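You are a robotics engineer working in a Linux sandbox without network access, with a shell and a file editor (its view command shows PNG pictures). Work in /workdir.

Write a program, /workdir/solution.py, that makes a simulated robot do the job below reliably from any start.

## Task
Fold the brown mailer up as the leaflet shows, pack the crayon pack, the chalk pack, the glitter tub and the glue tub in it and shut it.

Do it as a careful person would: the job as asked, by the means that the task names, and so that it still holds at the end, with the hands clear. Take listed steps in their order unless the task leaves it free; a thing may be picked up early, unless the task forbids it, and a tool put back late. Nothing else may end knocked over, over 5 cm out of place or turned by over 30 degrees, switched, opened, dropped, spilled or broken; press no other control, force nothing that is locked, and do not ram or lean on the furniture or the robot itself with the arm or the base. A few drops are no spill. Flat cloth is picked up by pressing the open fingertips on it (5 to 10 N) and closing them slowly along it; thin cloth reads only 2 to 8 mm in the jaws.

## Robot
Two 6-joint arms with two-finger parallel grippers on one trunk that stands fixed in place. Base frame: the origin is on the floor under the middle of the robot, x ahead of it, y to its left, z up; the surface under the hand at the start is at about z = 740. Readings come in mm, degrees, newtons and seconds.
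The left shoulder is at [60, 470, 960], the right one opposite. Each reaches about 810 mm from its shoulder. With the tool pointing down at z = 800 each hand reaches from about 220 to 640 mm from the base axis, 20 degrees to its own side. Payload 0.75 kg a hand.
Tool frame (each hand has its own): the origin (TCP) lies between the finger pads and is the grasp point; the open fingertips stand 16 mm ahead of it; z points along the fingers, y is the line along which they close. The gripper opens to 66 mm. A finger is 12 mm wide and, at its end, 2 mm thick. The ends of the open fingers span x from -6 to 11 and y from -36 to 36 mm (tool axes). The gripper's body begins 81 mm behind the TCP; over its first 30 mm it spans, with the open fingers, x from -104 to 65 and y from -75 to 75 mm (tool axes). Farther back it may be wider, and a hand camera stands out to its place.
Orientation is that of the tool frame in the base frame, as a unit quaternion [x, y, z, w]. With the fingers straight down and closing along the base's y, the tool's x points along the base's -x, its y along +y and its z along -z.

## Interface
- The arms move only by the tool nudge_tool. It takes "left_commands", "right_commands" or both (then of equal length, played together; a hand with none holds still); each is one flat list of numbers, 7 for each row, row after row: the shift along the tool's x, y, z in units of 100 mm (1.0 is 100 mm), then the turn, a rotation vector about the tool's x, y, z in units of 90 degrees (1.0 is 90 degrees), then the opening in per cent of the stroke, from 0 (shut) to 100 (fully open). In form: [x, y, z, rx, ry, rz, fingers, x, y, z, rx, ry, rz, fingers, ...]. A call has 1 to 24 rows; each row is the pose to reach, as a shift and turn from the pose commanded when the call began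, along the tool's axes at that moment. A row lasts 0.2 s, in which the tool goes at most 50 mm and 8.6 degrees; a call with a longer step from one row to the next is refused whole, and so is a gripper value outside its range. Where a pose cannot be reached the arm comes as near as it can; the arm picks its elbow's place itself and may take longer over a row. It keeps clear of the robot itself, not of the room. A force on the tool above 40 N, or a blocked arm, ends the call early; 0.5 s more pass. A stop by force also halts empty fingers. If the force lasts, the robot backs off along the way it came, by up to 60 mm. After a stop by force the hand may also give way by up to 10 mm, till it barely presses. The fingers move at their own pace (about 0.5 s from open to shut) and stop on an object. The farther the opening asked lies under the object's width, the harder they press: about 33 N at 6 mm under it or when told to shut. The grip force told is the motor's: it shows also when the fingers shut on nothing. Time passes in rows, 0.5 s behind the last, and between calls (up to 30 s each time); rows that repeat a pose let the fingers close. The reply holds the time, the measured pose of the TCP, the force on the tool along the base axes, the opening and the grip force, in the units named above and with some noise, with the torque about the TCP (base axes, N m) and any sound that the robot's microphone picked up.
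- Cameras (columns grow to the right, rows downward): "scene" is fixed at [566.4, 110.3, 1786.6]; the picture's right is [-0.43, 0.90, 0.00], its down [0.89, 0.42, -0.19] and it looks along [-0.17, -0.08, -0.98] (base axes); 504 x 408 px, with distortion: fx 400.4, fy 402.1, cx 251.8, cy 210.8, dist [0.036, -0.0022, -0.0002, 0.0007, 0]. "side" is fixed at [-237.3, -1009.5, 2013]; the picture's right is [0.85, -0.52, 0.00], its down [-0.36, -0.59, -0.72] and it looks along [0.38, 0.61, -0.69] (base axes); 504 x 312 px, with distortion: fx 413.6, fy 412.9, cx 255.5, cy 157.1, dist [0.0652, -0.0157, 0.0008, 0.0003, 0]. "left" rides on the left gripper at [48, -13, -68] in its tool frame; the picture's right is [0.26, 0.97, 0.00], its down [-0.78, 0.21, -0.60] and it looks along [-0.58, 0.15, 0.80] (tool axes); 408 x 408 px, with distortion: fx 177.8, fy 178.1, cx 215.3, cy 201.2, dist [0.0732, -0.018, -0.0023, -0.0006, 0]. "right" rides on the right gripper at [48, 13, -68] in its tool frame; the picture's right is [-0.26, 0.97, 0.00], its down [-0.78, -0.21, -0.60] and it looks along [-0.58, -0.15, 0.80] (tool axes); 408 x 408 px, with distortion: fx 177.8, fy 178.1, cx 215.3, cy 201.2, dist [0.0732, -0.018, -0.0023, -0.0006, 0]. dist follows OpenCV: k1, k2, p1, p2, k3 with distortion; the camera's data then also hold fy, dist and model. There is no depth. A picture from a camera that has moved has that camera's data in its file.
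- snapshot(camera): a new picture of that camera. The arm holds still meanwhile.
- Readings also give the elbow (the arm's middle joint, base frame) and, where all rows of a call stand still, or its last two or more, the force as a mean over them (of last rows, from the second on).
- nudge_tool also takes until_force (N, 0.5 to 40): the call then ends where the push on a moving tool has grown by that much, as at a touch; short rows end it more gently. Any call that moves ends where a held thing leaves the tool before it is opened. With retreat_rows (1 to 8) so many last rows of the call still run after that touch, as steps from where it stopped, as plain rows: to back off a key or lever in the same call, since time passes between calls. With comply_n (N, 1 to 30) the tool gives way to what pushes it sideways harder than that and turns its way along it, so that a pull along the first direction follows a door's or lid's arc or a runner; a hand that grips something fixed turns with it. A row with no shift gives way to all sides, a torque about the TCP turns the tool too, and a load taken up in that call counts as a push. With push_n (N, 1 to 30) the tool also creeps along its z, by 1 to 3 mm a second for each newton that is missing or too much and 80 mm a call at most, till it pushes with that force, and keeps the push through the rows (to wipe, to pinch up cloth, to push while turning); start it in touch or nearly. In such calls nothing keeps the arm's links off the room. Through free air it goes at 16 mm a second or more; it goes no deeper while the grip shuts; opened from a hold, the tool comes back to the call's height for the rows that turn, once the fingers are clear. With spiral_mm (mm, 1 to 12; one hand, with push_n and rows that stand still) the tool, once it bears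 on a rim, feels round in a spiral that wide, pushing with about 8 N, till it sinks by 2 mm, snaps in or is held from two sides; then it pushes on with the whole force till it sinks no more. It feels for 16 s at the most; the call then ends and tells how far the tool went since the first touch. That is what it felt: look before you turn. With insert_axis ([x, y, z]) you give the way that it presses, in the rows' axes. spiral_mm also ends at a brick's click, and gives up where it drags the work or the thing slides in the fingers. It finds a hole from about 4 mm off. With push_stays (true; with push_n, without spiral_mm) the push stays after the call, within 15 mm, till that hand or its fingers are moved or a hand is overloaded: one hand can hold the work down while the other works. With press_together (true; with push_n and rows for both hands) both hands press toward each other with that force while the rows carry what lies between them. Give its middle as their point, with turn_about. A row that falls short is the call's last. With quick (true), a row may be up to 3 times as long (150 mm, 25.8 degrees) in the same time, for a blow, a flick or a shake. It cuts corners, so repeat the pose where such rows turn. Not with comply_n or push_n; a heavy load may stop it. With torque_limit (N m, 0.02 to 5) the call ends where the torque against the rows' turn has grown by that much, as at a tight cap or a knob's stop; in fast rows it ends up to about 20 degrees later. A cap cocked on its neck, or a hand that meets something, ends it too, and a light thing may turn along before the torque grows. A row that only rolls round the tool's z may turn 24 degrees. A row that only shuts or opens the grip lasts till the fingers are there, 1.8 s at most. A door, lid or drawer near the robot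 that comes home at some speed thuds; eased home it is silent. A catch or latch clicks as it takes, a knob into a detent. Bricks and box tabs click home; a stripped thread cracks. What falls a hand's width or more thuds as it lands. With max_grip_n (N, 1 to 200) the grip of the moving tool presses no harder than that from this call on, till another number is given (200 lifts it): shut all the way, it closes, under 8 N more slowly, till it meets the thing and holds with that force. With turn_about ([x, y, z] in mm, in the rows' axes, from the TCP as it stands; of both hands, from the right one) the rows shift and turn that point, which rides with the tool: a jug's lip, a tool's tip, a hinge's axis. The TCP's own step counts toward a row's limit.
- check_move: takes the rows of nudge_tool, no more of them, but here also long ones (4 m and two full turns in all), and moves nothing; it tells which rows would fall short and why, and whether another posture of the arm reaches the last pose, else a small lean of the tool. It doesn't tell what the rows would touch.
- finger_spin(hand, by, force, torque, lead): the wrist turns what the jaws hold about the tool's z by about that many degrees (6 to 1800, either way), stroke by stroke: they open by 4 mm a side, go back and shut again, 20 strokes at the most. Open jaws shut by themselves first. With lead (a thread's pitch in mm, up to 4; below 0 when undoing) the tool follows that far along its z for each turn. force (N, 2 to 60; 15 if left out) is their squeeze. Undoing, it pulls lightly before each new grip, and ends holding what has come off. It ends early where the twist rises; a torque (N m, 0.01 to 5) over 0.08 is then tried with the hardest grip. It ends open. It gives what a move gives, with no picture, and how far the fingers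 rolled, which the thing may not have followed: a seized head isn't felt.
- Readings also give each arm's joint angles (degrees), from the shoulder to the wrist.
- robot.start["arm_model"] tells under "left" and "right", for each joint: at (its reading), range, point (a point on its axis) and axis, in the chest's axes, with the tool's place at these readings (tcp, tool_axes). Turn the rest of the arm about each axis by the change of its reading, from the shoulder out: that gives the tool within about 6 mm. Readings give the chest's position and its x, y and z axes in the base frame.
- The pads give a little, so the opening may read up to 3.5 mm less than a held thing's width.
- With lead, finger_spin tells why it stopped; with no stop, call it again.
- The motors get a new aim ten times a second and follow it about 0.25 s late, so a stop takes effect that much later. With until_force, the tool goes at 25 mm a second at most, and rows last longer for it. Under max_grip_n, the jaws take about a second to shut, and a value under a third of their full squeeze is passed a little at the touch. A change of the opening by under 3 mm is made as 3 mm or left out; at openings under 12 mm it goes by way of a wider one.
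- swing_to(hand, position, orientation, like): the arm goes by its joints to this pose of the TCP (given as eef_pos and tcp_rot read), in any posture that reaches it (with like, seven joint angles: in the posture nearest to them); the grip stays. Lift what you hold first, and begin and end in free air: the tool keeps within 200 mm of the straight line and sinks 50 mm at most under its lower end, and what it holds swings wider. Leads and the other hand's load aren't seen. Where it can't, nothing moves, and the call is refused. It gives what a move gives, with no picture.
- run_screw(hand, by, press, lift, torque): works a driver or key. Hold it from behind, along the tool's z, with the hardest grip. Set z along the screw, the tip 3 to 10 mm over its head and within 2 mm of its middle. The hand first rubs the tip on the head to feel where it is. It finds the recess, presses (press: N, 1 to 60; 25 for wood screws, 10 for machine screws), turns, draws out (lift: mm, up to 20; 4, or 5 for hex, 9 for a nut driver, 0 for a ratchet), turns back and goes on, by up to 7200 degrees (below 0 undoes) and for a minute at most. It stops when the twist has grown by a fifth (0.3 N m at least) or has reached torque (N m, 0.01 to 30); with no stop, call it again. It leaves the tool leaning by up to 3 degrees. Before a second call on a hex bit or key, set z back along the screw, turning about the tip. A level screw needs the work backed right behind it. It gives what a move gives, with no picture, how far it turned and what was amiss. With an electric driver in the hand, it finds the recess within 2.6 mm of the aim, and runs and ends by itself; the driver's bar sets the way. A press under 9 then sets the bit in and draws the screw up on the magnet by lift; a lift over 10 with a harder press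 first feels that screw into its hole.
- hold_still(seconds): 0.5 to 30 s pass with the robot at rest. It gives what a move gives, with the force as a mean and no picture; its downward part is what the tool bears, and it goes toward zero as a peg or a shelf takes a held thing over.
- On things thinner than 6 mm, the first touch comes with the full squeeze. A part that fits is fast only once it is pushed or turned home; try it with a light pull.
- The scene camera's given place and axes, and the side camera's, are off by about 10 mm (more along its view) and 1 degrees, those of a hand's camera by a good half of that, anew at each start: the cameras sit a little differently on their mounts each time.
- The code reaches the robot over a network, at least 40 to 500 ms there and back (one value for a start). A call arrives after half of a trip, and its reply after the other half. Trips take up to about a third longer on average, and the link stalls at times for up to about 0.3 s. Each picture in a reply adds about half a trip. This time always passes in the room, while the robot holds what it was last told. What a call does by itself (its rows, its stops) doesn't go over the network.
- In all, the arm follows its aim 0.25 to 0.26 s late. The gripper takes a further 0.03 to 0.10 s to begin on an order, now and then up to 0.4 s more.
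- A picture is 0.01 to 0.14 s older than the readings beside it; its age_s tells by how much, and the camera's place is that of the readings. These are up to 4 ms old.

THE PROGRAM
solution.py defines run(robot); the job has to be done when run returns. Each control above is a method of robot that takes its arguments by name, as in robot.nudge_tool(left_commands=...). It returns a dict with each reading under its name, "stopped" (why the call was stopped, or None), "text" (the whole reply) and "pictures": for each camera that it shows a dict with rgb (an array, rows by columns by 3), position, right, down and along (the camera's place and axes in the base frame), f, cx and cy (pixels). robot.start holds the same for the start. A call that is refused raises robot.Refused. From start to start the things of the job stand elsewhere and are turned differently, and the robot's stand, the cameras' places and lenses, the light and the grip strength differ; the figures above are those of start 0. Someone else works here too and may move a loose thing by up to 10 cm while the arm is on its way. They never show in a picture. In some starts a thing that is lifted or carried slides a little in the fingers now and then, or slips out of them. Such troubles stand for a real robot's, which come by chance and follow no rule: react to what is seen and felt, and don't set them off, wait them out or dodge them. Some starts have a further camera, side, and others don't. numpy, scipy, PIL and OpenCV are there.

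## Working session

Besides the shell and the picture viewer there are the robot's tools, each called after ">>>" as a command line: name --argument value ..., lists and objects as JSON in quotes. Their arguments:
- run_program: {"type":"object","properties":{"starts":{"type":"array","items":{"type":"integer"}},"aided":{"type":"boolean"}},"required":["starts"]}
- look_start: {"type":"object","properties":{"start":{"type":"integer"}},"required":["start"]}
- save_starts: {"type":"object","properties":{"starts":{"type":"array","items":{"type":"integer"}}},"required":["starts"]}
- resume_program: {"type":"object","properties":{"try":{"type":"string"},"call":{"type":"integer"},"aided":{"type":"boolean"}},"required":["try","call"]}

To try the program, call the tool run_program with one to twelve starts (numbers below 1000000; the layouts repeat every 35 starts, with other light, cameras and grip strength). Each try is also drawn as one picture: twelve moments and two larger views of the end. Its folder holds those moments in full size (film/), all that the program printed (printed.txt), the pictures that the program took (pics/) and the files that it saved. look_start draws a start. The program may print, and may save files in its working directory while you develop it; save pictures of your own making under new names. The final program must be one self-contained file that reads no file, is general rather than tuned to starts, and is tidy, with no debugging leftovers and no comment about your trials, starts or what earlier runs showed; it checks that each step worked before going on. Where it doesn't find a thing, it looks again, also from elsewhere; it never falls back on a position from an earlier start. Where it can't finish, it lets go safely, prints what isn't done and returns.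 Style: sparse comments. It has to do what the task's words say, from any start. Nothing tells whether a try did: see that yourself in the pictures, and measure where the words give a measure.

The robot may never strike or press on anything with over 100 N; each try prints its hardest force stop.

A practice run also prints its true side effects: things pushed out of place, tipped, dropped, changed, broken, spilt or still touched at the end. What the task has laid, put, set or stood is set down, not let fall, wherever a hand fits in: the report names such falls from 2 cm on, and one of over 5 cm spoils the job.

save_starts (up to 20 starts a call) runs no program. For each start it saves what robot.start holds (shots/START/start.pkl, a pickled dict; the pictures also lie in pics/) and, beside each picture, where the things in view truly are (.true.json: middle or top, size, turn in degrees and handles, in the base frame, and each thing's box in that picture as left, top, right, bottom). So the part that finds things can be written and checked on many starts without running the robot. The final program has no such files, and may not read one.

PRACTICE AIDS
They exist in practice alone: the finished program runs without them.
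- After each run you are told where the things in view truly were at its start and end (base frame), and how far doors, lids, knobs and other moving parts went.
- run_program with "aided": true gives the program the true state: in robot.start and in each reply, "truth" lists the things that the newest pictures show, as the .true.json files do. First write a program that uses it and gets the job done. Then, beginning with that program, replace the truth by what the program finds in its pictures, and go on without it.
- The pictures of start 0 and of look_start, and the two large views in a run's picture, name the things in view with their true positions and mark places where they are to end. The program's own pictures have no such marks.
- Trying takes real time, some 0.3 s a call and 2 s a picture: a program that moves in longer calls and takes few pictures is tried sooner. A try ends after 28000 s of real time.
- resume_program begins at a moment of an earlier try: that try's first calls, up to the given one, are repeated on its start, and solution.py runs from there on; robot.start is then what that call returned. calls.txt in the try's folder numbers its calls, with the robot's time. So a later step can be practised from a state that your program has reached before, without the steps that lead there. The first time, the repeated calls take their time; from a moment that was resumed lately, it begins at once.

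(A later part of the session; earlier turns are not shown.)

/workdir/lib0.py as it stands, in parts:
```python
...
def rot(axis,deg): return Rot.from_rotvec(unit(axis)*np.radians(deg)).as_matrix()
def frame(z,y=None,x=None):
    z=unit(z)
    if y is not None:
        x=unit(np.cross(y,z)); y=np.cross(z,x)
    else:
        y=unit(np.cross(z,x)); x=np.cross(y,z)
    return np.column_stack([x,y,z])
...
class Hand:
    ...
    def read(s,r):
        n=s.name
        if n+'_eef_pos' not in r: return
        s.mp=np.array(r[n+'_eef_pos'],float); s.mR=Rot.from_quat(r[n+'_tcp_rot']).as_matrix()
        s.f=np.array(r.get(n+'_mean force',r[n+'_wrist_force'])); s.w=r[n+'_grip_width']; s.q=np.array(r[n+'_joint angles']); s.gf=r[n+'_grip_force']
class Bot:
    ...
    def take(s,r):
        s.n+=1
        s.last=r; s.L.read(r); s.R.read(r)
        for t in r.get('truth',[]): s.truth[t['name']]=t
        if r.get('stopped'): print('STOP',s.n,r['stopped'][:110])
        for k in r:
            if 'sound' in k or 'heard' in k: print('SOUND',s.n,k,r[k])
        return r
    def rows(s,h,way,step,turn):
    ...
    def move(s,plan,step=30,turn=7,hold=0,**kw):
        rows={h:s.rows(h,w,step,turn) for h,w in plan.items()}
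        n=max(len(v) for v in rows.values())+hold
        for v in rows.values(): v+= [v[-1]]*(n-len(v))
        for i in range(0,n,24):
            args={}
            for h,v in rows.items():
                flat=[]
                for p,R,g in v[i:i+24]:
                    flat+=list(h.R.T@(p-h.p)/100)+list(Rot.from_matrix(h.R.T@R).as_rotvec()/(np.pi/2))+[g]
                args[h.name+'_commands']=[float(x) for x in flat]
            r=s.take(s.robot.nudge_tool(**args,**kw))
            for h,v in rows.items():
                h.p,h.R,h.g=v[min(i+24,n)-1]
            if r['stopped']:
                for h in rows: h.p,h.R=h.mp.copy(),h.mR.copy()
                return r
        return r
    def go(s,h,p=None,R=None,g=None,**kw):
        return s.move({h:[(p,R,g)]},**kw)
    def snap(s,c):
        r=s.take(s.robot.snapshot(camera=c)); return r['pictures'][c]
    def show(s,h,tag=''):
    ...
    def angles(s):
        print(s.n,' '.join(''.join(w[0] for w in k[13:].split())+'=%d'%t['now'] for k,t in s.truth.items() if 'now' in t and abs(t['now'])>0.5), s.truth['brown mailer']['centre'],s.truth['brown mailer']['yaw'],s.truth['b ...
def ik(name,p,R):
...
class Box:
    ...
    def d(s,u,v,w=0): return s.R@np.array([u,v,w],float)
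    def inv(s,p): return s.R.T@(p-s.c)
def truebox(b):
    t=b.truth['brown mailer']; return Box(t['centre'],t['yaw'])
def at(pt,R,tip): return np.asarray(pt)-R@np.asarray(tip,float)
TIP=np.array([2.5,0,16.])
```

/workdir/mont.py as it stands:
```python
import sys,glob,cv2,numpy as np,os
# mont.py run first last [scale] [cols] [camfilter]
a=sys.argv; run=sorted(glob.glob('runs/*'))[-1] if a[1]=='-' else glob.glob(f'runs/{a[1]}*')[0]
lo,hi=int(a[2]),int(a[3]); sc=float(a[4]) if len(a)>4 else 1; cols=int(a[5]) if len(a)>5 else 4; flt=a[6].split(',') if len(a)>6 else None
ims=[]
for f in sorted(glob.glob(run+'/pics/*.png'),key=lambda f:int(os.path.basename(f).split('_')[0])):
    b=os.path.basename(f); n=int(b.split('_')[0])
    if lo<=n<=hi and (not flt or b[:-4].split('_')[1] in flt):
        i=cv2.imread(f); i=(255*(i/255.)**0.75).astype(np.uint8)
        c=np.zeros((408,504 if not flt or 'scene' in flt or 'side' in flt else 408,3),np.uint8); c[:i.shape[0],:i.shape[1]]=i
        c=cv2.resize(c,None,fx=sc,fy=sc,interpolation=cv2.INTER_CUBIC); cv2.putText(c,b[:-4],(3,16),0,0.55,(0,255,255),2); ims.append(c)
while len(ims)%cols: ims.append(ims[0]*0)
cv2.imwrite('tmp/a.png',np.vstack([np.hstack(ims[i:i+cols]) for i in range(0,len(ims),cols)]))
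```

View /workdir/tmp/a.png

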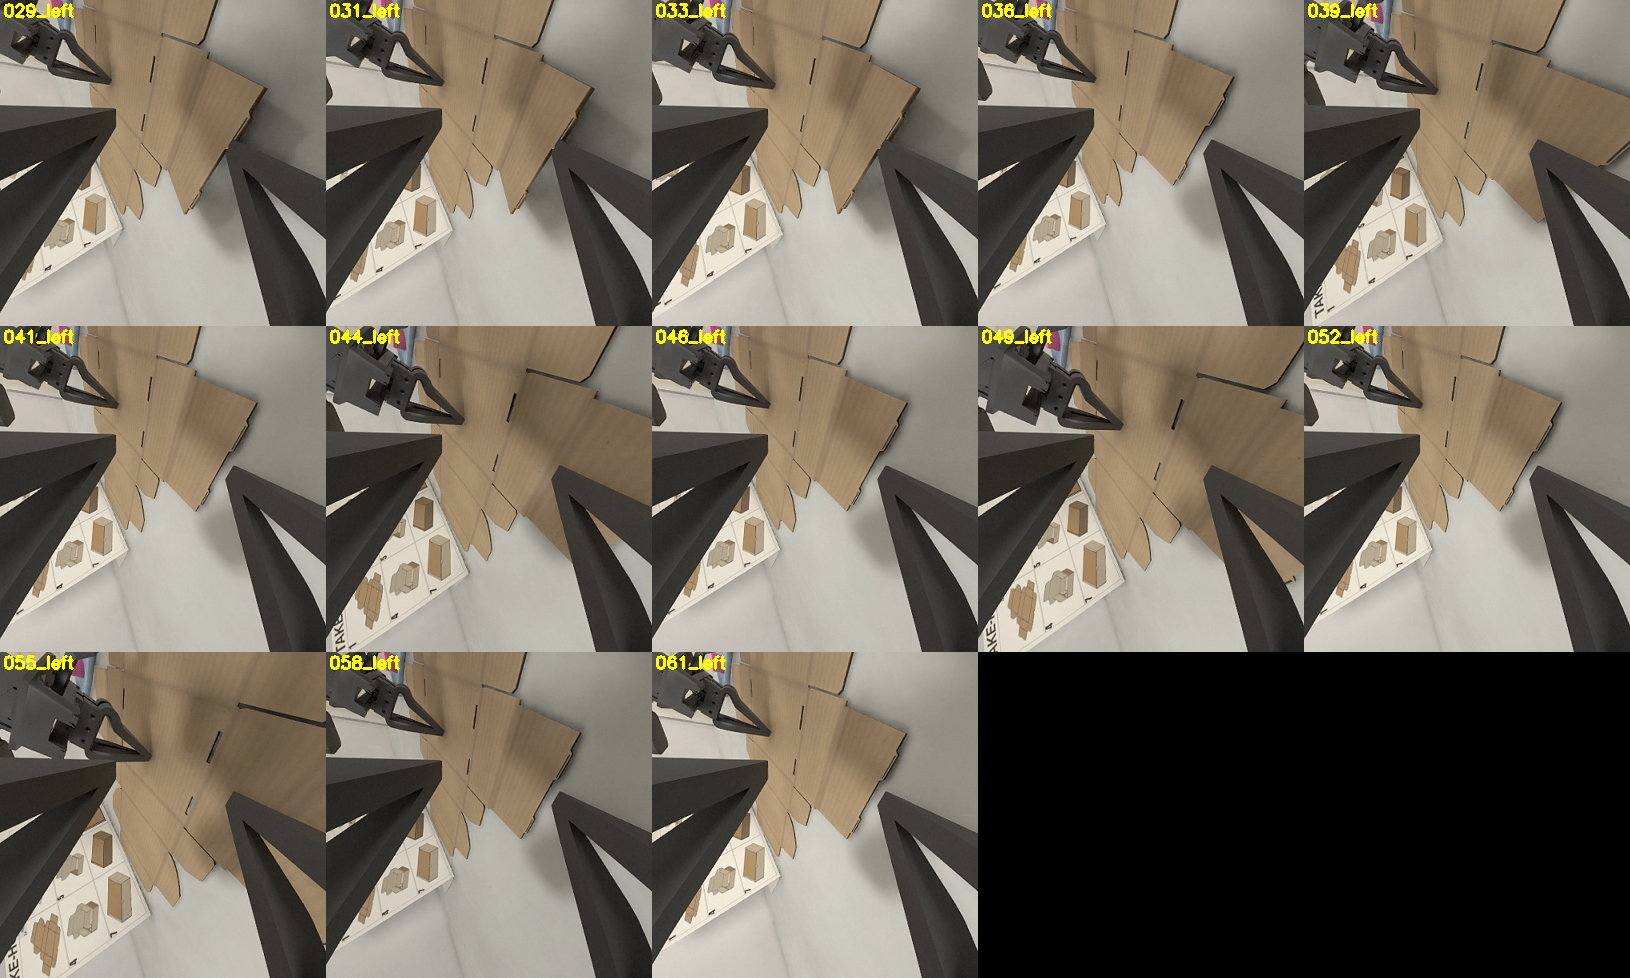

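```bash
cd /workdir
cat > exp.py <<'E'
def run(robot):
    t0=time.time()
    b=Bot(robot); L,R=b.L,b.R; B=truebox(b)
    RH=frame([0.3,0.5,-1],y=[1,-0.3,0]) 
    RH=frame([0.3,0.5,-1],y=[-0.3,1,0])
    RL=rot(B.u,8)@frame(-Z,x=B.u)
    sg=np.sign(RL[:,1]@-B.v)
    tip=np.array([2.5,33*sg,16])
    print(ik('left',at(B(-50,-135,0),RL,tip),RL), (RL@tip)[2],(RL@(tip*[1,-1,1]))[2])
    b.move({L:[(at(B(-50,-135,150),RL,tip),RL,100),(at(B(-50,-135,25),RL,tip),RL,100)],R:[(at(B(85,30,150),RH,TIP),RH,0),(at(B(85,30,5),RH,TIP),RH,0)]},hold=2)
    def pr(t):
        tp=np.array([2.5,L.w/2*sg,16]); print(t,B.inv(L.p+L.R@tip),B.inv(L.mp+L.mR@tp),L.f,L.w,L.gf,'|',B.inv(R.mp+R.mR@TIP),R.f[2])
    b.go(R,R.p-Z*25,hold=2); pr('R')
    for k in range(14):
        z0=L.mp[2]; b.go(L,L.p-Z*3,hold=1); pr('L')
        if z0-L.mp[2]<1 and L.f[2]>9: break
    b.snap('left')
    b.go(L,g=0,hold=8,max_grip_n=8); pr('close'); b.snap('left'); b.angles()
    for k in range(6):
        b.go(L,L.p+Z*10,step=3,hold=1); pr(k); b.snap('left'); b.angles()
    b.snap('right')
    print(time.time()-t0)
E
cat lib0.py exp.py > solution.py
```

```text
(no output)
```

>>> run_program --starts '[0]' --aided true

```text
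start 0: the program ran to its end; ended at 47 s after 32 calls; force stops 0; side effects: kit box is still touched; picture: runs/010_start0/film.png
truly, at the start (base frame, mm): brown mailer middle [378.0, 123.0, 741.0], turned -67.0 degrees; crayon pack middle [447.0, -299.0, 753.0], turned 161.0 degrees; brown mailer inside top [382.0, 125.0, 743.0], turned -67.0 degrees; chalk pack middle [373.0, -269.0, 753.0], turned 156.0 degrees; glitter tub middle [485.0, -206.0, 756.0], turned 158.0 degrees; glue tub middle [411.0, -176.0, 756.0], turned 158.0 degrees; brown mailer front wall middle [293.0, 87.0, 741.0], turned to 0.0 degrees (shut 90.0, open 0.0); brown mailer right front ear middle [343.0, -30.0, 741.0], turned to -0.0 degrees (shut 90.0, open 0.0); brown mailer right outer wall middle [430.0, -1.0, 741.0], turned to 0.0 degrees (shut 90.0, open 0.0); brown mailer right wall top middle [444.0, -33.0, 741.0], turned to 0.0 degrees (shut 90.0, open 0.0); brown mailer back wall middle [464.0, 159.0, 741.0], turned to -0.0 degrees (shut 90.0, open 0.0); brown mailer right back ear middle [512.0, 41.0, 741.0], turned to 0.0 degrees (shut 90.0, open 0.0); brown mailer right inner wall middle [457.0, -65.0, 741.0], turned to 0.0 degrees (shut 90.0, open 0.0); brown mailer left front ear middle [244.0, 205.0, 741.0], turned to -0.0 degrees (shut 90.0, open 0.0); brown mailer left outer wall middle [326.0, 248.0, 741.0], turned to 0.0 degrees (shut 90.0, open 0.0); brown mailer left wall top middle [312.0, 280.0, 741.0], turned to 0.0 degrees (shut 90.0, open 0.0)
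truly, at the end (base frame, mm): brown mailer middle [383.0, 131.0, 741.0], turned -67.0 degrees; crayon pack middle [447.0, -299.0, 753.0], turned 161.0 degrees; brown mailer inside top [386.0, 132.0, 743.0], turned -67.0 degrees; chalk pack middle [373.0, -269.0, 753.0], turned 156.0 degrees; glitter tub middle [485.0, -206.0, 756.0], turned 158.0 degrees; glue tub middle [411.0, -176.0, 756.0], turned 158.0 degrees; brown mailer right outer wall middle [436.0, 7.0, 742.0], turned to 0.0 degrees (shut 90.0, open 0.0); brown mailer right back ear middle [517.0, 50.0, 742.0], turned to 0.0 degrees (shut 90.0, open 0.0); brown mailer right wall top middle [450.0, -26.0, 742.0], turned to -0.0 degrees (shut 90.0, open 0.0); brown mailer back wall middle [468.0, 167.0, 741.0], turned to 0.0 degrees (shut 90.0, open 0.0); brown mailer right inner wall middle [463.0, -57.0, 742.0], turned to -0.0 degrees (shut 90.0, open 0.0); brown mailer right front ear middle [349.0, -23.0, 742.0], turned to 0.0 degrees (shut 90.0, open 0.0); brown mailer front wall middle [298.0, 94.0, 742.0], turned to 0.0 degrees (shut 90.0, open 0.0); brown mailer right lid wing middle [599.0, 98.0, 742.0], turned to 0.0 degrees (shut 90.0, open 0.0); brown mailer lid middle [552.0, 203.0, 741.0], turned to -0.0 degrees (shut 90.0, open 0.0); brown mailer left front ear middle [248.0, 211.0, 742.0], turned to 0.0 degrees (shut 90.0, open 0.0)
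truly, parts that move: brown mailer front wall turns from 90 (shut) to 0 (open) degrees: 0 at the start, 0 to 0 on the way, 0 at the end; brown mailer right front ear turns from 90 (shut) to 0 (open) degrees: -0 at the start, -0 to -0 on the way, 0 at the end; brown mailer right outer wall turns from 90 (shut) to 0 (open) degrees: 0 at the start, 0 to 0 on the way, 0 at the end; brown mailer right wall top turns from 90 (shut) to 0 (open) degrees: 0 at the start, 0 to 0 on the way, -0 at the end; brown mailer back wall turns from 90 (shut) to 0 (open) degrees: -0 at the start, -0 to -0 on the way, 0 at the end; brown mailer right back ear turns from 90 (shut) to 0 (open) degrees: 0 at the start, 0 to 0 on the way, 0 at the end; brown mailer right inner wall turns from 90 (shut) to 0 (open) degrees: 0 at the start, 0 to 0 on the way, -0 at the end; brown mailer left front ear turns from 90 (shut) to 0 (open) degrees: -0 at the start, -0 to -0 on the way, 0 at the end
[  63.4   29.9  110.7  -12.6   39.6 -173.9] -20.437001431547284 -11.251576768182964
R [ -50. -135.   25.] [ -48.7 -132.2  149. ] [  6.1 -10.7  -1.9] 66.1 0.1 | [80.3 39.1  4.7] 18.19
L [ -50. -135.   22.] [ -49.3 -132.   147.4] [  5.3 -10.9  -1.5] 66.1 0.1 | [80.1 39.2  4.7] 18.6
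L [ -50. -135.   19.] [ -49.  -132.   146.9] [ 3.9 -7.5  0.8] 66.1 0.1 | [80.1 39.4  4.7] 18.2
L [ -50. -135.   16.] [ -48.  -132.   146.6] [ 3.2 -5.1  1.9] 66.1 0.1 | [80.  39.4  4.7] 17.5
L [ -50. -135.   13.] [ -48.3 -132.1  144.7] [ 2.  -3.9  2.8] 66.1 0.1 | [79.9 39.5  4.7] 16.8
L [ -50. -135.   10.] [ -47.4 -132.2  143.8] [ 1.1 -1.9  2.9] 66.1 0.1 | [79.8 39.6  4.7] 17.6
L [ -50. -135.    7.] [ -47.8 -132.3  141.3] [-1.3  0.4  4.1] 66.1 0.2 | [79.9 39.7  4.7] 16.4
L [ -50. -135.    4.] [ -47.  -132.4  138.8] [-0.6  0.2  3.7] 66.1 0.0 | [79.7 39.7  4.8] 17.2
L [ -50. -135.    1.] [ -47.1 -132.   136. ] [ 0.8 -0.1  3.1] 66.1 0.1 | [79.8 39.8  4.8] 17.0
L [ -50. -135.   -2.] [ -47.4 -131.6  133. ] [ 0.  -1.7  4.5] 66.1 0.1 | [79.7 39.9  4.8] 16.2
L [ -50. -135.   -5.] [ -47.1 -131.   129.8] [ 0.4 -1.4  3.1] 66.1 0.1 | [79.7 39.9  4.8] 16.7
L [ -50. -135.   -8.] [ -47.2 -131.3  127. ] [ 0.5 -0.7  4.5] 66.1 0.1 | [79.6 40.   4.8] 16.5
L [ -50. -135.  -11.] [ -47.4 -131.3  123.4] [-0.2 -1.6  4.4] 66.1 0.2 | [79.6 40.   4.8] 16.1
L [ -50. -135.  -14.] [ -46.6 -131.3  120.3] [-0.8 -1.2  4.1] 66.1 0.0 | [79.6 40.   4.8] 16.1
L [ -50. -135.  -17.] [ -47.1 -131.5  117.4] [ 0.2 -0.4  3.9] 66.1 0.0 | [79.5 40.   4.8] 15.8
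close [ -50. -135.  -17.] [-45.6 -98.8 119.7] [-1.   1.2  2.8] 0.0 0.1 | [79.5 40.2  4.8] 16.14
19  [383.0, 130.0, 741.0] -67.0 0
0 [ -50. -135.   -7.] [-50.6 -99.  120.4] [ 0.1 -0.9 -6.2] 0.0 0.0 | [79.5 40.3  4.8] 16.6
21  [383.0, 130.0, 741.0] -67.0 0
1 [ -50. -135.    3.] [-48.8 -99.  128.3] [ 0.8 -2.5 -8.2] 0.0 0.1 | [79.3 40.4  4.7] 15.7
23  [383.0, 130.0, 741.0] -67.0 0
2 [ -50. -135.   13.] [-49.5 -97.8 139. ] [ 1.5 -1.5 -7.4] 0.0 0.1 | [79.3 40.4  4.7] 14.7
25  [383.0, 130.0, 741.0] -67.0 0
3 [ -50. -135.   23.] [-50.  -98.4 149. ] [ 1.2 -0.5 -7.2] 0.0 0.1 | [79.3 40.6  4.7] 15.2
27  [383.0, 130.0, 741.0] -67.0 0
4 [ -50. -135.   33.] [-49.4 -97.8 158.8] [ 1.2 -2.3 -6. ] 0.0 0.1 | [79.3 40.6  4.7] 16.1
29  [383.0, 130.0, 741.0] -67.0 0
5 [ -50. -135.   43.] [-48.8 -97.8 167.8] [ 1.  -2.6 -7. ] 0.0 0.1 | [79.3 40.6  4.7] 15.2
31  [383.0, 131.0, 741.0] -67.0 0
62.71845054626465
```

```bash
cd /workdir; python3 mont.py - 1 99 0.8 5 left,right
```

```text
(no output)
```

View /workdir/tmp/a.png

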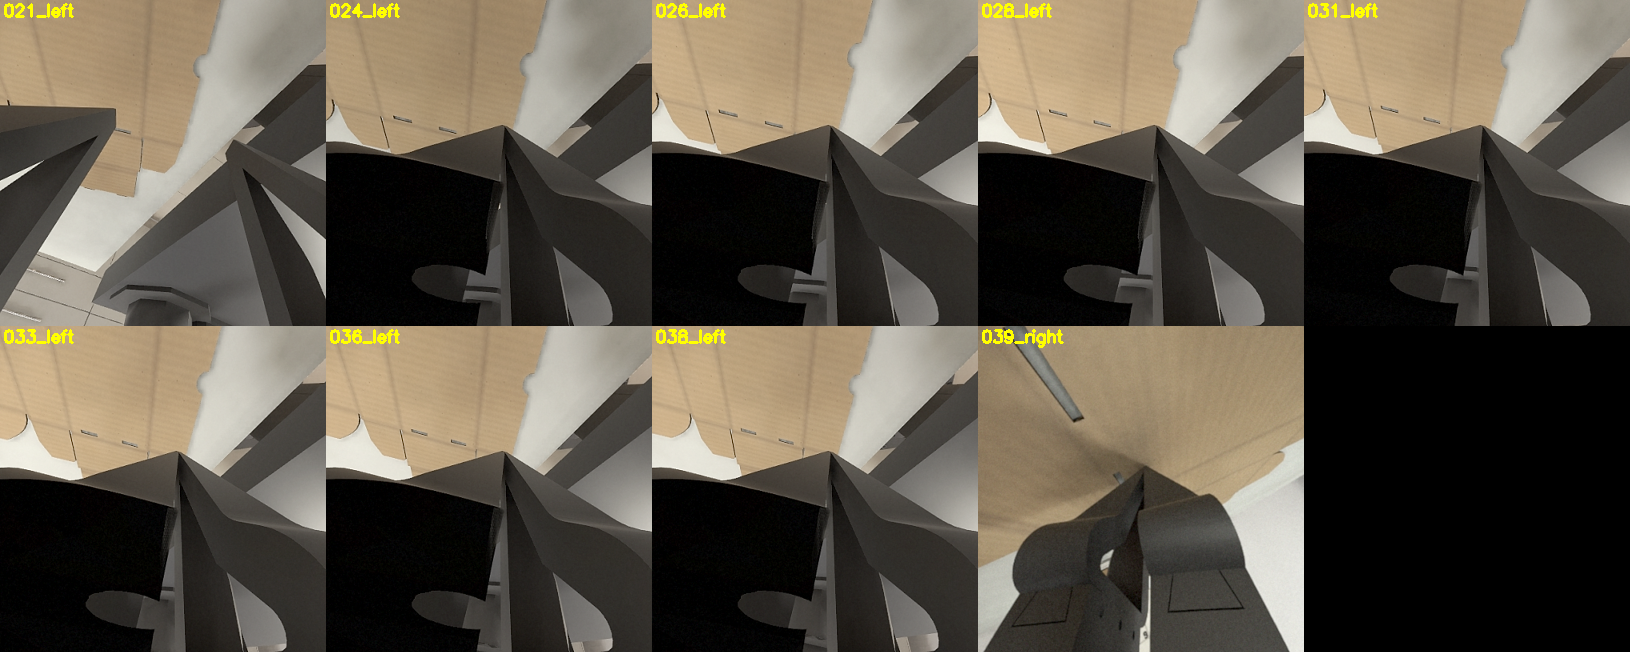

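```bash
cd /workdir; python3 - <<'E'
s=open('/workdir/lib0.py').read()
s=s.replace("""        for k in r:
            if 'sound' in k or 'heard' in k: print('SOUND',s.n,k,r[k])
""","""        for line in r['text'].split('\\n'):
            if not line.startswith(('clock','left_','right_','chest','left joints','right joints','taken','stopped in','stops so far','every row')): print('  TXT',s.n,line[:260])
""")
s=s.replace("""            if r['stopped']:
""","""            s.log.append(dict(n=s.n,kw=kw,t=r['clock'],stopped=r['stopped'],rows={h.name:v[i:i+24] for h,v in rows.items()},**{h.name:(h.p,h.R,h.g,h.mp,h.mR,h.q,h.f,h.w) for h in (s.L,s.R)}))
            if r['stopped']:
""")
s=s.replace("s.n=0\n","s.n=0; s.log=[]\n")
s=s.replace("""    def snap(s,c):
        r=s.take(s.robot.snapshot(camera=c)); return r['pictures'][c]""","""    def check(s,h,way):
        flat=[]
        for p,R in way: flat+=list(h.R.T@(p-h.p)/100)+list(Rot.from_matrix(h.R.T@R).as_rotvec()/(np.pi/2))+[h.g]
        s.n+=1
        return s.robot.check_move(**{h.name+'_commands':[float(x) for x in flat]})['text']
    def save(s): pickle.dump(s.log,open('log.pkl','wb'))
    def snap(s,c):
        r=s.take(s.robot.snapshot(camera=c))
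        s.log.append(dict(n=s.n,cam=c,pic=r['pictures'][c],truth=r.get('truth'),**{h.name:(h.p,h.R,h.g,h.mp,h.mR,h.q,h.f,h.w) for h in (s.L,s.R)}))
        return r['pictures'][c]""")
open('/workdir/lib0.py','w').write(s)
E
cat > exp.py <<'E'
def run(robot):
    b=Bot(robot); L,R=b.L,b.R; B=truebox(b)
    b.go(R,[330,-380,1000])
    D=frame(-Z,y=[0,1,0])
    b.go(L,[350,150,900],D)
    for nm,RR in [('y',D),('x+',rot(Z,90)@D),('x-',rot(Z,-90)@D)]:
        for x in [300,270,250,230,210,190]:
            print(nm,x,b.check(L,[(np.array([350,150,900.]),RR),(np.array([x,150,900.]),RR),(np.array([x,150,756.]),RR)])[21:200])
    RH=frame([0.3,0.5,-1],y=[-0.3,1,0])
    b.go(L,[350,330,900],D)
    b.move({R:[(at(B(85,30,150),RH,TIP),RH,0),(at(B(85,30,15),RH,TIP),RH,0)]},hold=2)
    RL=rot(B.u,8)@frame(-Z,x=B.u)
    tip=np.array([2.5,33,16])
    for u in [-90,-70,-50,-30,-10]:
        print(u,b.check(L,[(at(B(-120,-135,150),RL,tip),RL),(at(B(u,-135,150),RL,tip),RL),(at(B(u,-135,0),RL,tip),RL)])[21:250])
    for u in [-90,-70,-50,-30,-10,10,30]:
        RL=frame(-Z,x=B.u)
        print(u,b.check(L,[(at(B(-120,30,0),RL,TIP),RL),(at(B(u,30,0),RL,TIP),RL)])[21:250])
E
cat lib0.py exp.py > solution.py
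```

```text
(no output)
```

>>> run_program --starts '[0]' --aided true

```text
start 0: the program ran to its end; ended at 23 s after 34 calls; force stops 0; side effects: none; picture: runs/011_start0/film.png
truly, at the start (base frame, mm): brown mailer middle [378.0, 123.0, 741.0], turned -67.0 degrees; crayon pack middle [447.0, -299.0, 753.0], turned 161.0 degrees; brown mailer inside top [382.0, 125.0, 743.0], turned -67.0 degrees; chalk pack middle [373.0, -269.0, 753.0], turned 156.0 degrees; glitter tub middle [485.0, -206.0, 756.0], turned 158.0 degrees; glue tub middle [411.0, -176.0, 756.0], turned 158.0 degrees; brown mailer front wall middle [293.0, 87.0, 741.0], turned to 0.0 degrees (shut 90.0, open 0.0); brown mailer right front ear middle [343.0, -30.0, 741.0], turned to -0.0 degrees (shut 90.0, open 0.0); brown mailer right outer wall middle [430.0, -1.0, 741.0], turned to 0.0 degrees (shut 90.0, open 0.0); brown mailer right wall top middle [444.0, -33.0, 741.0], turned to 0.0 degrees (shut 90.0, open 0.0); brown mailer back wall middle [464.0, 159.0, 741.0], turned to -0.0 degrees (shut 90.0, open 0.0); brown mailer right back ear middle [512.0, 41.0, 741.0], turned to 0.0 degrees (shut 90.0, open 0.0); brown mailer right inner wall middle [457.0, -65.0, 741.0], turned to 0.0 degrees (shut 90.0, open 0.0); brown mailer left front ear middle [244.0, 205.0, 741.0], turned to -0.0 degrees (shut 90.0, open 0.0); brown mailer left outer wall middle [326.0, 248.0, 741.0], turned to 0.0 degrees (shut 90.0, open 0.0); brown mailer left wall top middle [312.0, 280.0, 741.0], turned to 0.0 degrees (shut 90.0, open 0.0)
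truly, at the end (base frame, mm): brown mailer middle [378.0, 123.0, 741.0], turned -67.0 degrees; crayon pack middle [447.0, -299.0, 753.0], turned 161.0 degrees; brown mailer inside top [382.0, 125.0, 743.0], turned -67.0 degrees; chalk pack middle [373.0, -269.0, 753.0], turned 156.0 degrees; glitter tub middle [485.0, -206.0, 756.0], turned 158.0 degrees; glue tub middle [411.0, -176.0, 756.0], turned 158.0 degrees; brown mailer right outer wall middle [430.0, -1.0, 741.0], turned to 0.0 degrees (shut 90.0, open 0.0); brown mailer right back ear middle [512.0, 41.0, 741.0], turned to 0.0 degrees (shut 90.0, open 0.0); brown mailer right wall top middle [444.0, -33.0, 741.0], turned to 0.0 degrees (shut 90.0, open 0.0); brown mailer back wall middle [464.0, 159.0, 741.0], turned to -0.0 degrees (shut 90.0, open 0.0); brown mailer right inner wall middle [457.0, -65.0, 741.0], turned to 0.0 degrees (shut 90.0, open 0.0); brown mailer right front ear middle [343.0, -30.0, 741.0], turned to -0.0 degrees (shut 90.0, open 0.0); brown mailer front wall middle [293.0, 87.0, 741.0], turned to 0.0 degrees (shut 90.0, open 0.0); brown mailer left inner wall middle [299.0, 311.0, 741.0], turned to 0.0 degrees (shut 90.0, open 0.0); brown mailer right lid wing middle [594.0, 89.0, 741.0], turned to 0.0 degrees (shut 90.0, open 0.0); brown mailer left wall top middle [312.0, 280.0, 741.0], turned to 0.0 degrees (shut 90.0, open 0.0)
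truly, parts that move: brown mailer front wall turns from 90 (shut) to 0 (open) degrees: 0 at the start, 0 to 0 on the way, 0 at the end; brown mailer right front ear turns from 90 (shut) to 0 (open) degrees: -0 at the start, -0 to -0 on the way, -0 at the end; brown mailer right outer wall turns from 90 (shut) to 0 (open) degrees: 0 at the start, 0 to 0 on the way, 0 at the end; brown mailer right wall top turns from 90 (shut) to 0 (open) degrees: 0 at the start, 0 to 0 on the way, 0 at the end; brown mailer back wall turns from 90 (shut) to 0 (open) degrees: -0 at the start, -0 to -0 on the way, -0 at the end; brown mailer right back ear turns from 90 (shut) to 0 (open) degrees: 0 at the start, 0 to 0 on the way, 0 at the end; brown mailer right inner wall turns from 90 (shut) to 0 (open) degrees: 0 at the start, 0 to 0 on the way, 0 at the end; brown mailer left front ear turns from 90 (shut) to 0 (open) degrees: -0 at the start, -0 to -0 on the way, -0 at the end
e robot's body; short by 6.0 mm and 0.0 degrees; no clear posture reaches the last pose from here; it does with the tool turned by [-11.0
y 210 short: row 3 (row 3: the arm would meet the robot's body; short by 6.0 mm and 0.0 degrees; no clear posture reaches the last pose from here; it does with the tool turned by [-11.0
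y 190 short: row 3 (row 3: the arm would meet the robot's body; short by 60.0 mm and 0.0 degrees; no clear posture reaches the last pose from here; it does with the tool turned by [0.0,
x+ 300 
x+ 270 
x+ 250 
x+ 230 short: row 3 (row 3: the arm would meet the robot's body; short by 44.0 mm and 0.0 degrees; no clear posture reaches the last pose from here; it does with the tool turned by [-11.
x+ 210 short: row 3 (row 3: the arm would meet the robot's body; short by 85.0 mm and 0.0 degrees; no clear posture reaches the last pose from here)
x+ 190 short: row 3 (row 3: the arm would meet the robot's body; short by 89.0 mm and 0.0 degrees; no clear posture reaches the last pose from here)
x- 300 
x- 270 
x- 250 
x- 230 short: row 3 (row 3: the arm would meet the robot's body; short by 46.0 mm and 0.0 degrees; no clear posture reaches the last pose from here; it does with the tool turned by [0.0,
x- 210 short: row 3 (row 3: the arm would meet the robot's body; short by 85.0 mm and 0.0 degrees; no clear posture reaches the last pose from here)
x- 190 short: row 3 (row 3: the arm would meet the robot's body; short by 89.0 mm and 0.0 degrees; no clear posture reaches the last pose from here)
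-90 short: row 1, 2, 3 (row 1: joint 6 at its end (1 is at the shoulder); short by 6.0 mm and 3.0 degrees; no clear posture reaches the last pose from here; it does with the tool turned by [-14.0, 6.0, -2.0] degrees about the base ax
-70 short: row 1, 2, 3 (row 1: joint 6 at its end (1 is at the shoulder); short by 6.0 mm and 3.0 degrees; no clear posture reaches the last pose from here; it does with the tool turned by [-14.0, 6.0, -2.0] degrees about the base ax
-50 short: row 1, 2, 3 (row 1: joint 6 at its end (1 is at the shoulder); short by 6.0 mm and 3.0 degrees; another posture of the arm reaches the last pose)
-30 short: row 1, 2, 3 (row 1: joint 6 at its end (1 is at the shoulder); short by 6.0 mm and 3.0 degrees; another posture of the arm reaches the last pose)
-10 short: row 1, 2, 3 (row 1: joint 6 at its end (1 is at the shoulder); short by 6.0 mm and 3.0 degrees; another posture of the arm reaches the last pose)
-90 
-70 
-50 
-30 
-10 
10 
30
```

```bash
cd /workdir
cat > exp.py <<'E'
def run(robot):
    t0=time.time()
    b=Bot(robot); L,R=b.L,b.R; B=truebox(b)
    RH=frame([0.2,0.5,-1],y=[-0.3,1,0])
    RL=rot(B.u,8)@frame(-Z,x=-B.u)
    sg=np.sign(RL[:,1]@-B.v)
    tip=np.array([2.5,33*sg,16])
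    print(ik('left',at(B(-50,-135,0),RL,tip),RL), (RL@tip)[2],(RL@(tip*[1,-1,1]))[2])
    b.move({L:[(at(B(-50,-135,150),RL,tip),RL,100),(at(B(-50,-135,15),RL,tip),RL,100)],R:[(at(B(85,30,150),RH,TIP),RH,0),(at(B(85,30,5),RH,TIP),RH,0)]},hold=2)
    def pr(t):
        tp=np.array([2.5,L.w/2*sg,16]); print(t,B.inv(L.p+L.R@tip),B.inv(L.mp+L.mR@tp),L.f,L.w,L.gf,'|',B.inv(R.mp+R.mR@TIP),R.f[2])
    b.go(R,R.p-Z*25,hold=2); pr('R')
    for k in range(14):
        z0=L.mp[2]; b.go(L,L.p-Z*3,hold=1); pr('L')
        if z0-L.mp[2]<1 and L.f[2]>7: break
    b.snap('left')
    b.go(L,g=0,hold=8,max_grip_n=8); pr('close'); b.snap('left'); b.angles()
    for k in range(6):
        b.go(L,L.p+Z*10,step=3,hold=1); pr(k); b.snap('left'); b.angles()
    b.snap('right')
    print(time.time()-t0); b.save()
E
cat lib0.py exp.py > solution.py
```

```text
(no output)
```

>>> run_program --starts '[0]' --aided true

```text
start 0: the program ran to its end; ended at 40 s after 26 calls; force stops 0; side effects: kit box is still touched; picture: runs/012_start0/film.png
truly, at the start (base frame, mm): brown mailer middle [378.0, 123.0, 741.0], turned -67.0 degrees; crayon pack middle [447.0, -299.0, 753.0], turned 161.0 degrees; brown mailer inside top [382.0, 125.0, 743.0], turned -67.0 degrees; chalk pack middle [373.0, -269.0, 753.0], turned 156.0 degrees; glitter tub middle [485.0, -206.0, 756.0], turned 158.0 degrees; glue tub middle [411.0, -176.0, 756.0], turned 158.0 degrees; brown mailer front wall middle [293.0, 87.0, 741.0], turned to 0.0 degrees (shut 90.0, open 0.0); brown mailer right front ear middle [343.0, -30.0, 741.0], turned to -0.0 degrees (shut 90.0, open 0.0); brown mailer right outer wall middle [430.0, -1.0, 741.0], turned to 0.0 degrees (shut 90.0, open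 0.0); brown mailer right wall top middle [444.0, -33.0, 741.0], turned to 0.0 degrees (shut 90.0, open 0.0); brown mailer back wall middle [464.0, 159.0, 741.0], turned to -0.0 degrees (shut 90.0, open 0.0); brown mailer right back ear middle [512.0, 41.0, 741.0], turned to 0.0 degrees (shut 90.0, open 0.0); brown mailer right inner wall middle [457.0, -65.0, 741.0], turned to 0.0 degrees (shut 90.0, open 0.0); brown mailer left front ear middle [244.0, 205.0, 741.0], turned to -0.0 degrees (shut 90.0, open 0.0); brown mailer left outer wall middle [326.0, 248.0, 741.0], turned to 0.0 degrees (shut 90.0, open 0.0); brown mailer left wall top middle [312.0, 280.0, 741.0], turned to 0.0 degrees (shut 90.0, open 0.0)
truly, at the end (base frame, mm): brown mailer middle [387.0, 134.0, 741.0], turned -69.0 degrees; crayon pack middle [447.0, -299.0, 753.0], turned 161.0 degrees; brown mailer inside top [391.0, 135.0, 743.0], turned -69.0 degrees; chalk pack middle [373.0, -269.0, 753.0], turned 156.0 degrees; glitter tub middle [485.0, -206.0, 756.0], turned 158.0 degrees; glue tub middle [411.0, -176.0, 756.0], turned 158.0 degrees; brown mailer right outer wall middle [436.0, 8.0, 742.0], turned to 0.0 degrees (shut 90.0, open 0.0); brown mailer front wall middle [301.0, 100.0, 742.0], turned to -0.0 degrees (shut 90.0, open 0.0); brown mailer right back ear middle [519.0, 48.0, 742.0], turned to 0.0 degrees (shut 90.0, open 0.0); brown mailer right wall top middle [449.0, -25.0, 742.0], turned to -0.0 degrees (shut 90.0, open 0.0); brown mailer back wall middle [474.0, 167.0, 742.0], turned to 0.0 degrees (shut 90.0, open 0.0); brown mailer left front ear middle [256.0, 219.0, 742.0], turned to 0.0 degrees (shut 90.0, open 0.0); brown mailer right inner wall middle [461.0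, -57.0, 742.0], turned to -0.0 degrees (shut 90.0, open 0.0); brown mailer right front ear middle [348.0, -18.0, 742.0], turned to 0.0 degrees (shut 90.0, open 0.0); brown mailer right lid wing middle [602.0, 93.0, 742.0], turned to 0.0 degrees (shut 90.0, open 0.0); brown mailer left outer wall middle [339.0, 260.0, 742.0], turned to 0.0 degrees (shut 90.0, open 0.0)
truly, parts that move: brown mailer front wall turns from 90 (shut) to 0 (open) degrees: 0 at the start, 0 to 0 on the way, -0 at the end; brown mailer right front ear turns from 90 (shut) to 0 (open) degrees: -0 at the start, -0 to -0 on the way, 0 at the end; brown mailer right outer wall turns from 90 (shut) to 0 (open) degrees: 0 at the start, 0 to 0 on the way, 0 at the end; brown mailer right wall top turns from 90 (shut) to 0 (open) degrees: 0 at the start, 0 to 0 on the way, -0 at the end; brown mailer back wall turns from 90 (shut) to 0 (open) degrees: -0 at the start, -0 to -0 on the way, 0 at the end; brown mailer right back ear turns from 90 (shut) to 0 (open) degrees: 0 at the start, 0 to 0 on the way, 0 at the end; brown mailer right inner wall turns from 90 (shut) to 0 (open) degrees: 0 at the start, 0 to 0 on the way, -0 at the end; brown mailer left front ear turns from 90 (shut) to 0 (open) degrees: -0 at the start, -0 to -0 on the way, 0 at the end
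[ 63.4  30.5 109.4 -12.4  40.2   5.9] -20.437001431547284 -11.251576768182964
R [ -50. -135.   15.] [ -45.4 -134.7   19. ] [ 1.1 -0.9  4.6] 66.1 0.0 | [80.2 38.9  4.9] 18.71
L [ -50. -135.   12.] [ -45.5 -134.7   17.1] [-0.7  0.2  4.5] 66.1 0.1 | [80.1 39.   4.9] 18.9
L [ -50. -135.    9.] [ -45.7 -134.5   14.3] [ 0.5 -0.8  3.8] 66.1 0.1 | [80.1 39.2  4.9] 18.8
L [ -50. -135.    6.] [ -45.7 -134.7   12.1] [ 0.5 -0.2  5.1] 66.1 0.1 | [80.  39.3  4.9] 18.3
L [ -50. -135.    3.] [ -45.5 -134.8    9.2] [-0.2 -0.8  4.8] 66.1 0.0 | [79.9 39.4  4.9] 17.8
L [ -50. -135.    0.] [ -45.7 -134.6    6. ] [ 0.6 -0.9  5.4] 66.1 0.1 | [79.8 39.5  4.9] 16.9
L [ -50. -135.   -3.] [ -45.6 -134.8    2.9] [-0.5  0.2  5.4] 66.1 0.0 | [79.9 39.3  5. ] 18.3
L [ -50. -135.   -6.] [ -46.5 -134.3    1. ] [-1.7  2.7  7.8] 65.8 0.1 | [79.9 39.4  5. ] 17.1
L [ -50. -135.   -9.] [ -46.3 -134.3    0.9] [-2.7  3.4 14.5] 65.8 0.1 | [79.9 39.5  4.9] 17.2
close [ -50. -135.   -9.] [ -45.  -108.7    1.4] [-1.   1.7  7.3] 15.4 5.6 | [79.6 40.   5.1] 16.83
13  [383.0, 131.0, 741.0] -67.0 0
0 [ -50. -135.    1.] [ -49.6 -101.7    3.8] [ 1.9 -4.3 -5.3] 0.0 8.2 | [80.  41.4  5.2] 14.1
15  [387.0, 134.0, 741.0] -69.0 0
1 [ -50. -135.   11.] [ -49.9 -100.9   10.4] [ 4.  -7.5 -7.8] 0.0 8.3 | [80.  41.3  5.1] 15.0
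17  [387.0, 134.0, 741.0] -69.0 0
2 [ -50. -135.   21.] [ -50.6 -101.1   20.7] [ 4.2 -7.4 -8.1] 0.0 8.1 | [80.  41.3  5.1] 15.0
19  [387.0, 134.0, 741.0] -69.0 0
3 [ -50. -135.   31.] [ -50.9 -101.    31.6] [ 3.5 -9.  -7.3] 0.0 7.9 | [80.  41.3  5.1] 15.4
21  [387.0, 134.0, 741.0] -69.0 0
4 [ -50. -135.   41.] [ -53.  -101.1   38.3] [ 1.5 -1.9 -7.9] 0.0 8.3 | [80.  41.3  5.1] 15.1
23  [387.0, 134.0, 741.0] -69.0 0
5 [ -50. -135.   51.] [ -53.9 -101.3   48.9] [ 2.  -1.9 -8.1] 0.0 8.1 | [79.9 41.4  5.1] 14.6
25  [387.0, 134.0, 741.0] -69.0 0
60.42472982406616
```

```bash
cd /workdir; python3 mont.py - 1 99 0.8 5 left,right
```

```text
(no output)
```

View /workdir/tmp/a.png

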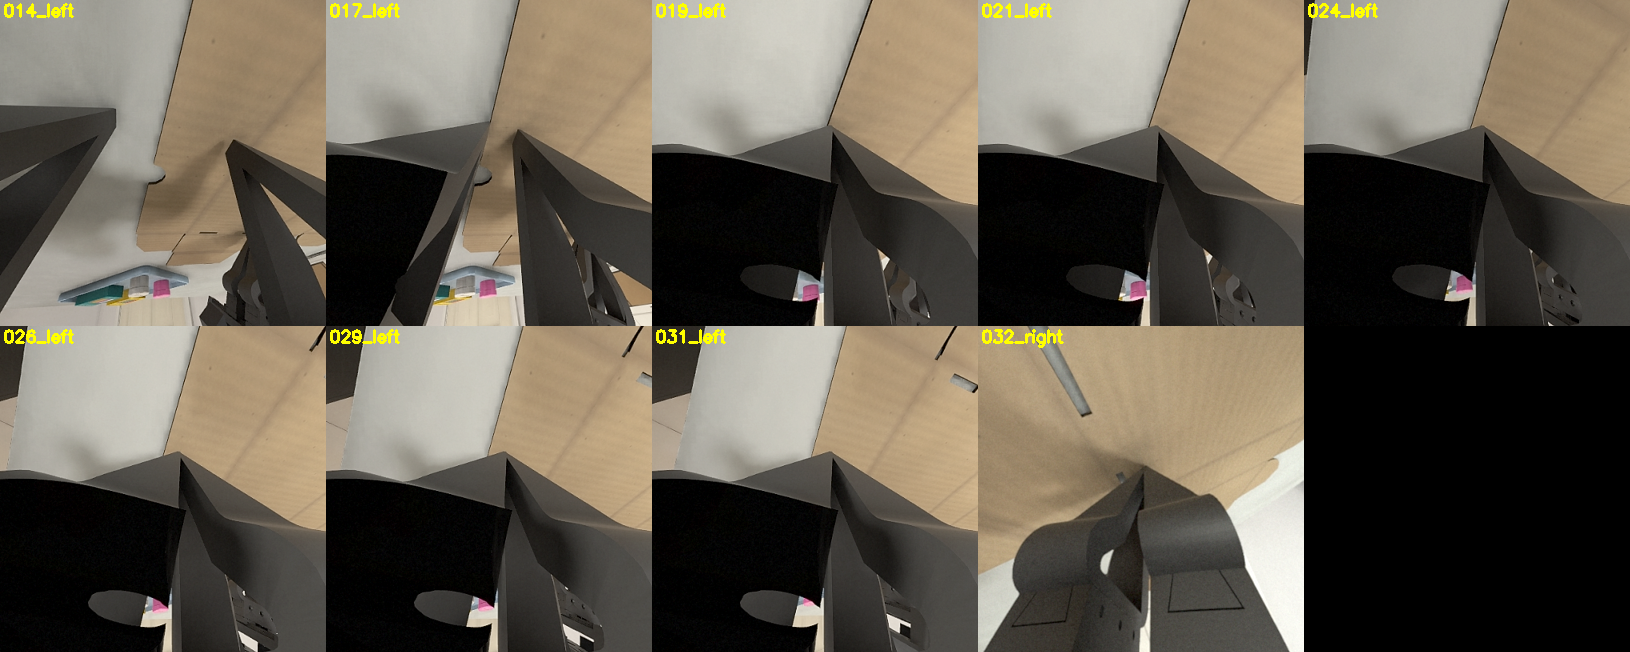

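```bash
cd /workdir
cat >> lib0.py <<'E'
def fk(name,q):
    sg=-1 if name=='left' else 1
    psi=np.radians(sg*q[0]); rad=np.array([np.cos(psi),np.sin(psi),0]); n=np.array([-rad[1],rad[0],0])
    a=np.radians(q[1]+11.3); phi=np.radians(q[1]+q[2])
    f=rad*np.sin(phi)+Z*np.cos(phi)
    w=np.array([60,-sg*470,960.])+305.9*(rad*np.sin(a)+Z*np.cos(a))+300*f
    ax=rot(sg*f,q[3])@n; z=rot(ax,q[4])@f; y=rot(sg*z,q[5])@ax
    return w+199.7*z,np.column_stack([np.cross(y,z),y,z])
def qok(q): return q is not None and -100<q[1]<68 and 15<q[2]<172 and abs(q[3])<165 and 12<q[4]<122 and abs(q[5])<168
def jway(h,p,R,n=None):
    q0,q1=ik(h.name,h.p,h.R),ik(h.name,p,R)
    n=n or max(2,int(np.abs(q1-q0).max()/4))
    return [fk(h.name,q0+(q1-q0)*i/n) for i in range(1,n)]+[(p,R)]
E
cat > exp.py <<'E'
def run(robot):
    t0=time.time()
    b=Bot(robot); L,R=b.L,b.R; B=truebox(b)
    rng=np.random.default_rng(int(B.c[0]))
    D=frame(-Z,y=[0,1,0])
    park={L:np.array([250,600,1000.]),R:np.array([250,-600,1000.])}
    b.move({h:jway(h,park[h],D) for h in (L,R)},hold=2); b.snap('scene')
    for h in (L,R):
        k=0; tries=0
        while k<13 and tries<20000:
            tries+=1
            az=rng.uniform(-180,180); tilt=rng.uniform(0,45)
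            RR=rot([np.cos(np.radians(az)),np.sin(np.radians(az)),0],tilt)@rot(Z,rng.uniform(-180,180))@D
            p=B(rng.uniform(-240,240),rng.uniform(-130,200),rng.uniform(75,200))
            q=ik(h.name,p,RR)
            if not qok(q) or (p-200*RR[:,2])[0]<220 or not 270<p[0]<520: continue
            cam=p+RR@[48,0,-68]; d=RR@[-0.2,0,1]; hit=B.inv(cam+d*(743-cam[2])/d[2])
            if abs(hit[0])>150 or not -90<hit[1]<200: continue
            b.move({h:[(h.p*[1,1,0]+Z*max(h.p[2],950),None)]})
            b.move({h:jway(h,p*[1,1,0]+Z*950,RR)+[(p,RR,100)]},hold=2)
            b.snap(h.name); k+=1
            if k%4==0:
                b.go(h,h.p+[3,3,12],hold=2); b.snap(h.name)
        b.move({h:[(h.p*[1,1,0]+Z*max(h.p[2],950),None)]})
        b.move({h:jway(h,park[h],D)})
    print(time.time()-t0); b.save()
E
cat lib0.py exp.py > solution.py; python3 -c "
from lib0 import *
print(fk('left',[54.55, 28.49,61.67, 0.01, 90.86, 54.23]),ik('right',*fk('right',[30,20,70,50,40,-60])),ik('left',*fk('left',[30,20,70,50,40,-60])))"
```

```text
(array([345.5,  69. , 994.5]), array([[-1.,  0., -0.],
       [ 0.,  1.,  0.],
       [ 0.,  0., -1.]])) [ 30.  20.  70.  50.  40. -60.] [ 30.  20.  70.  50.  40. -60.]
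```

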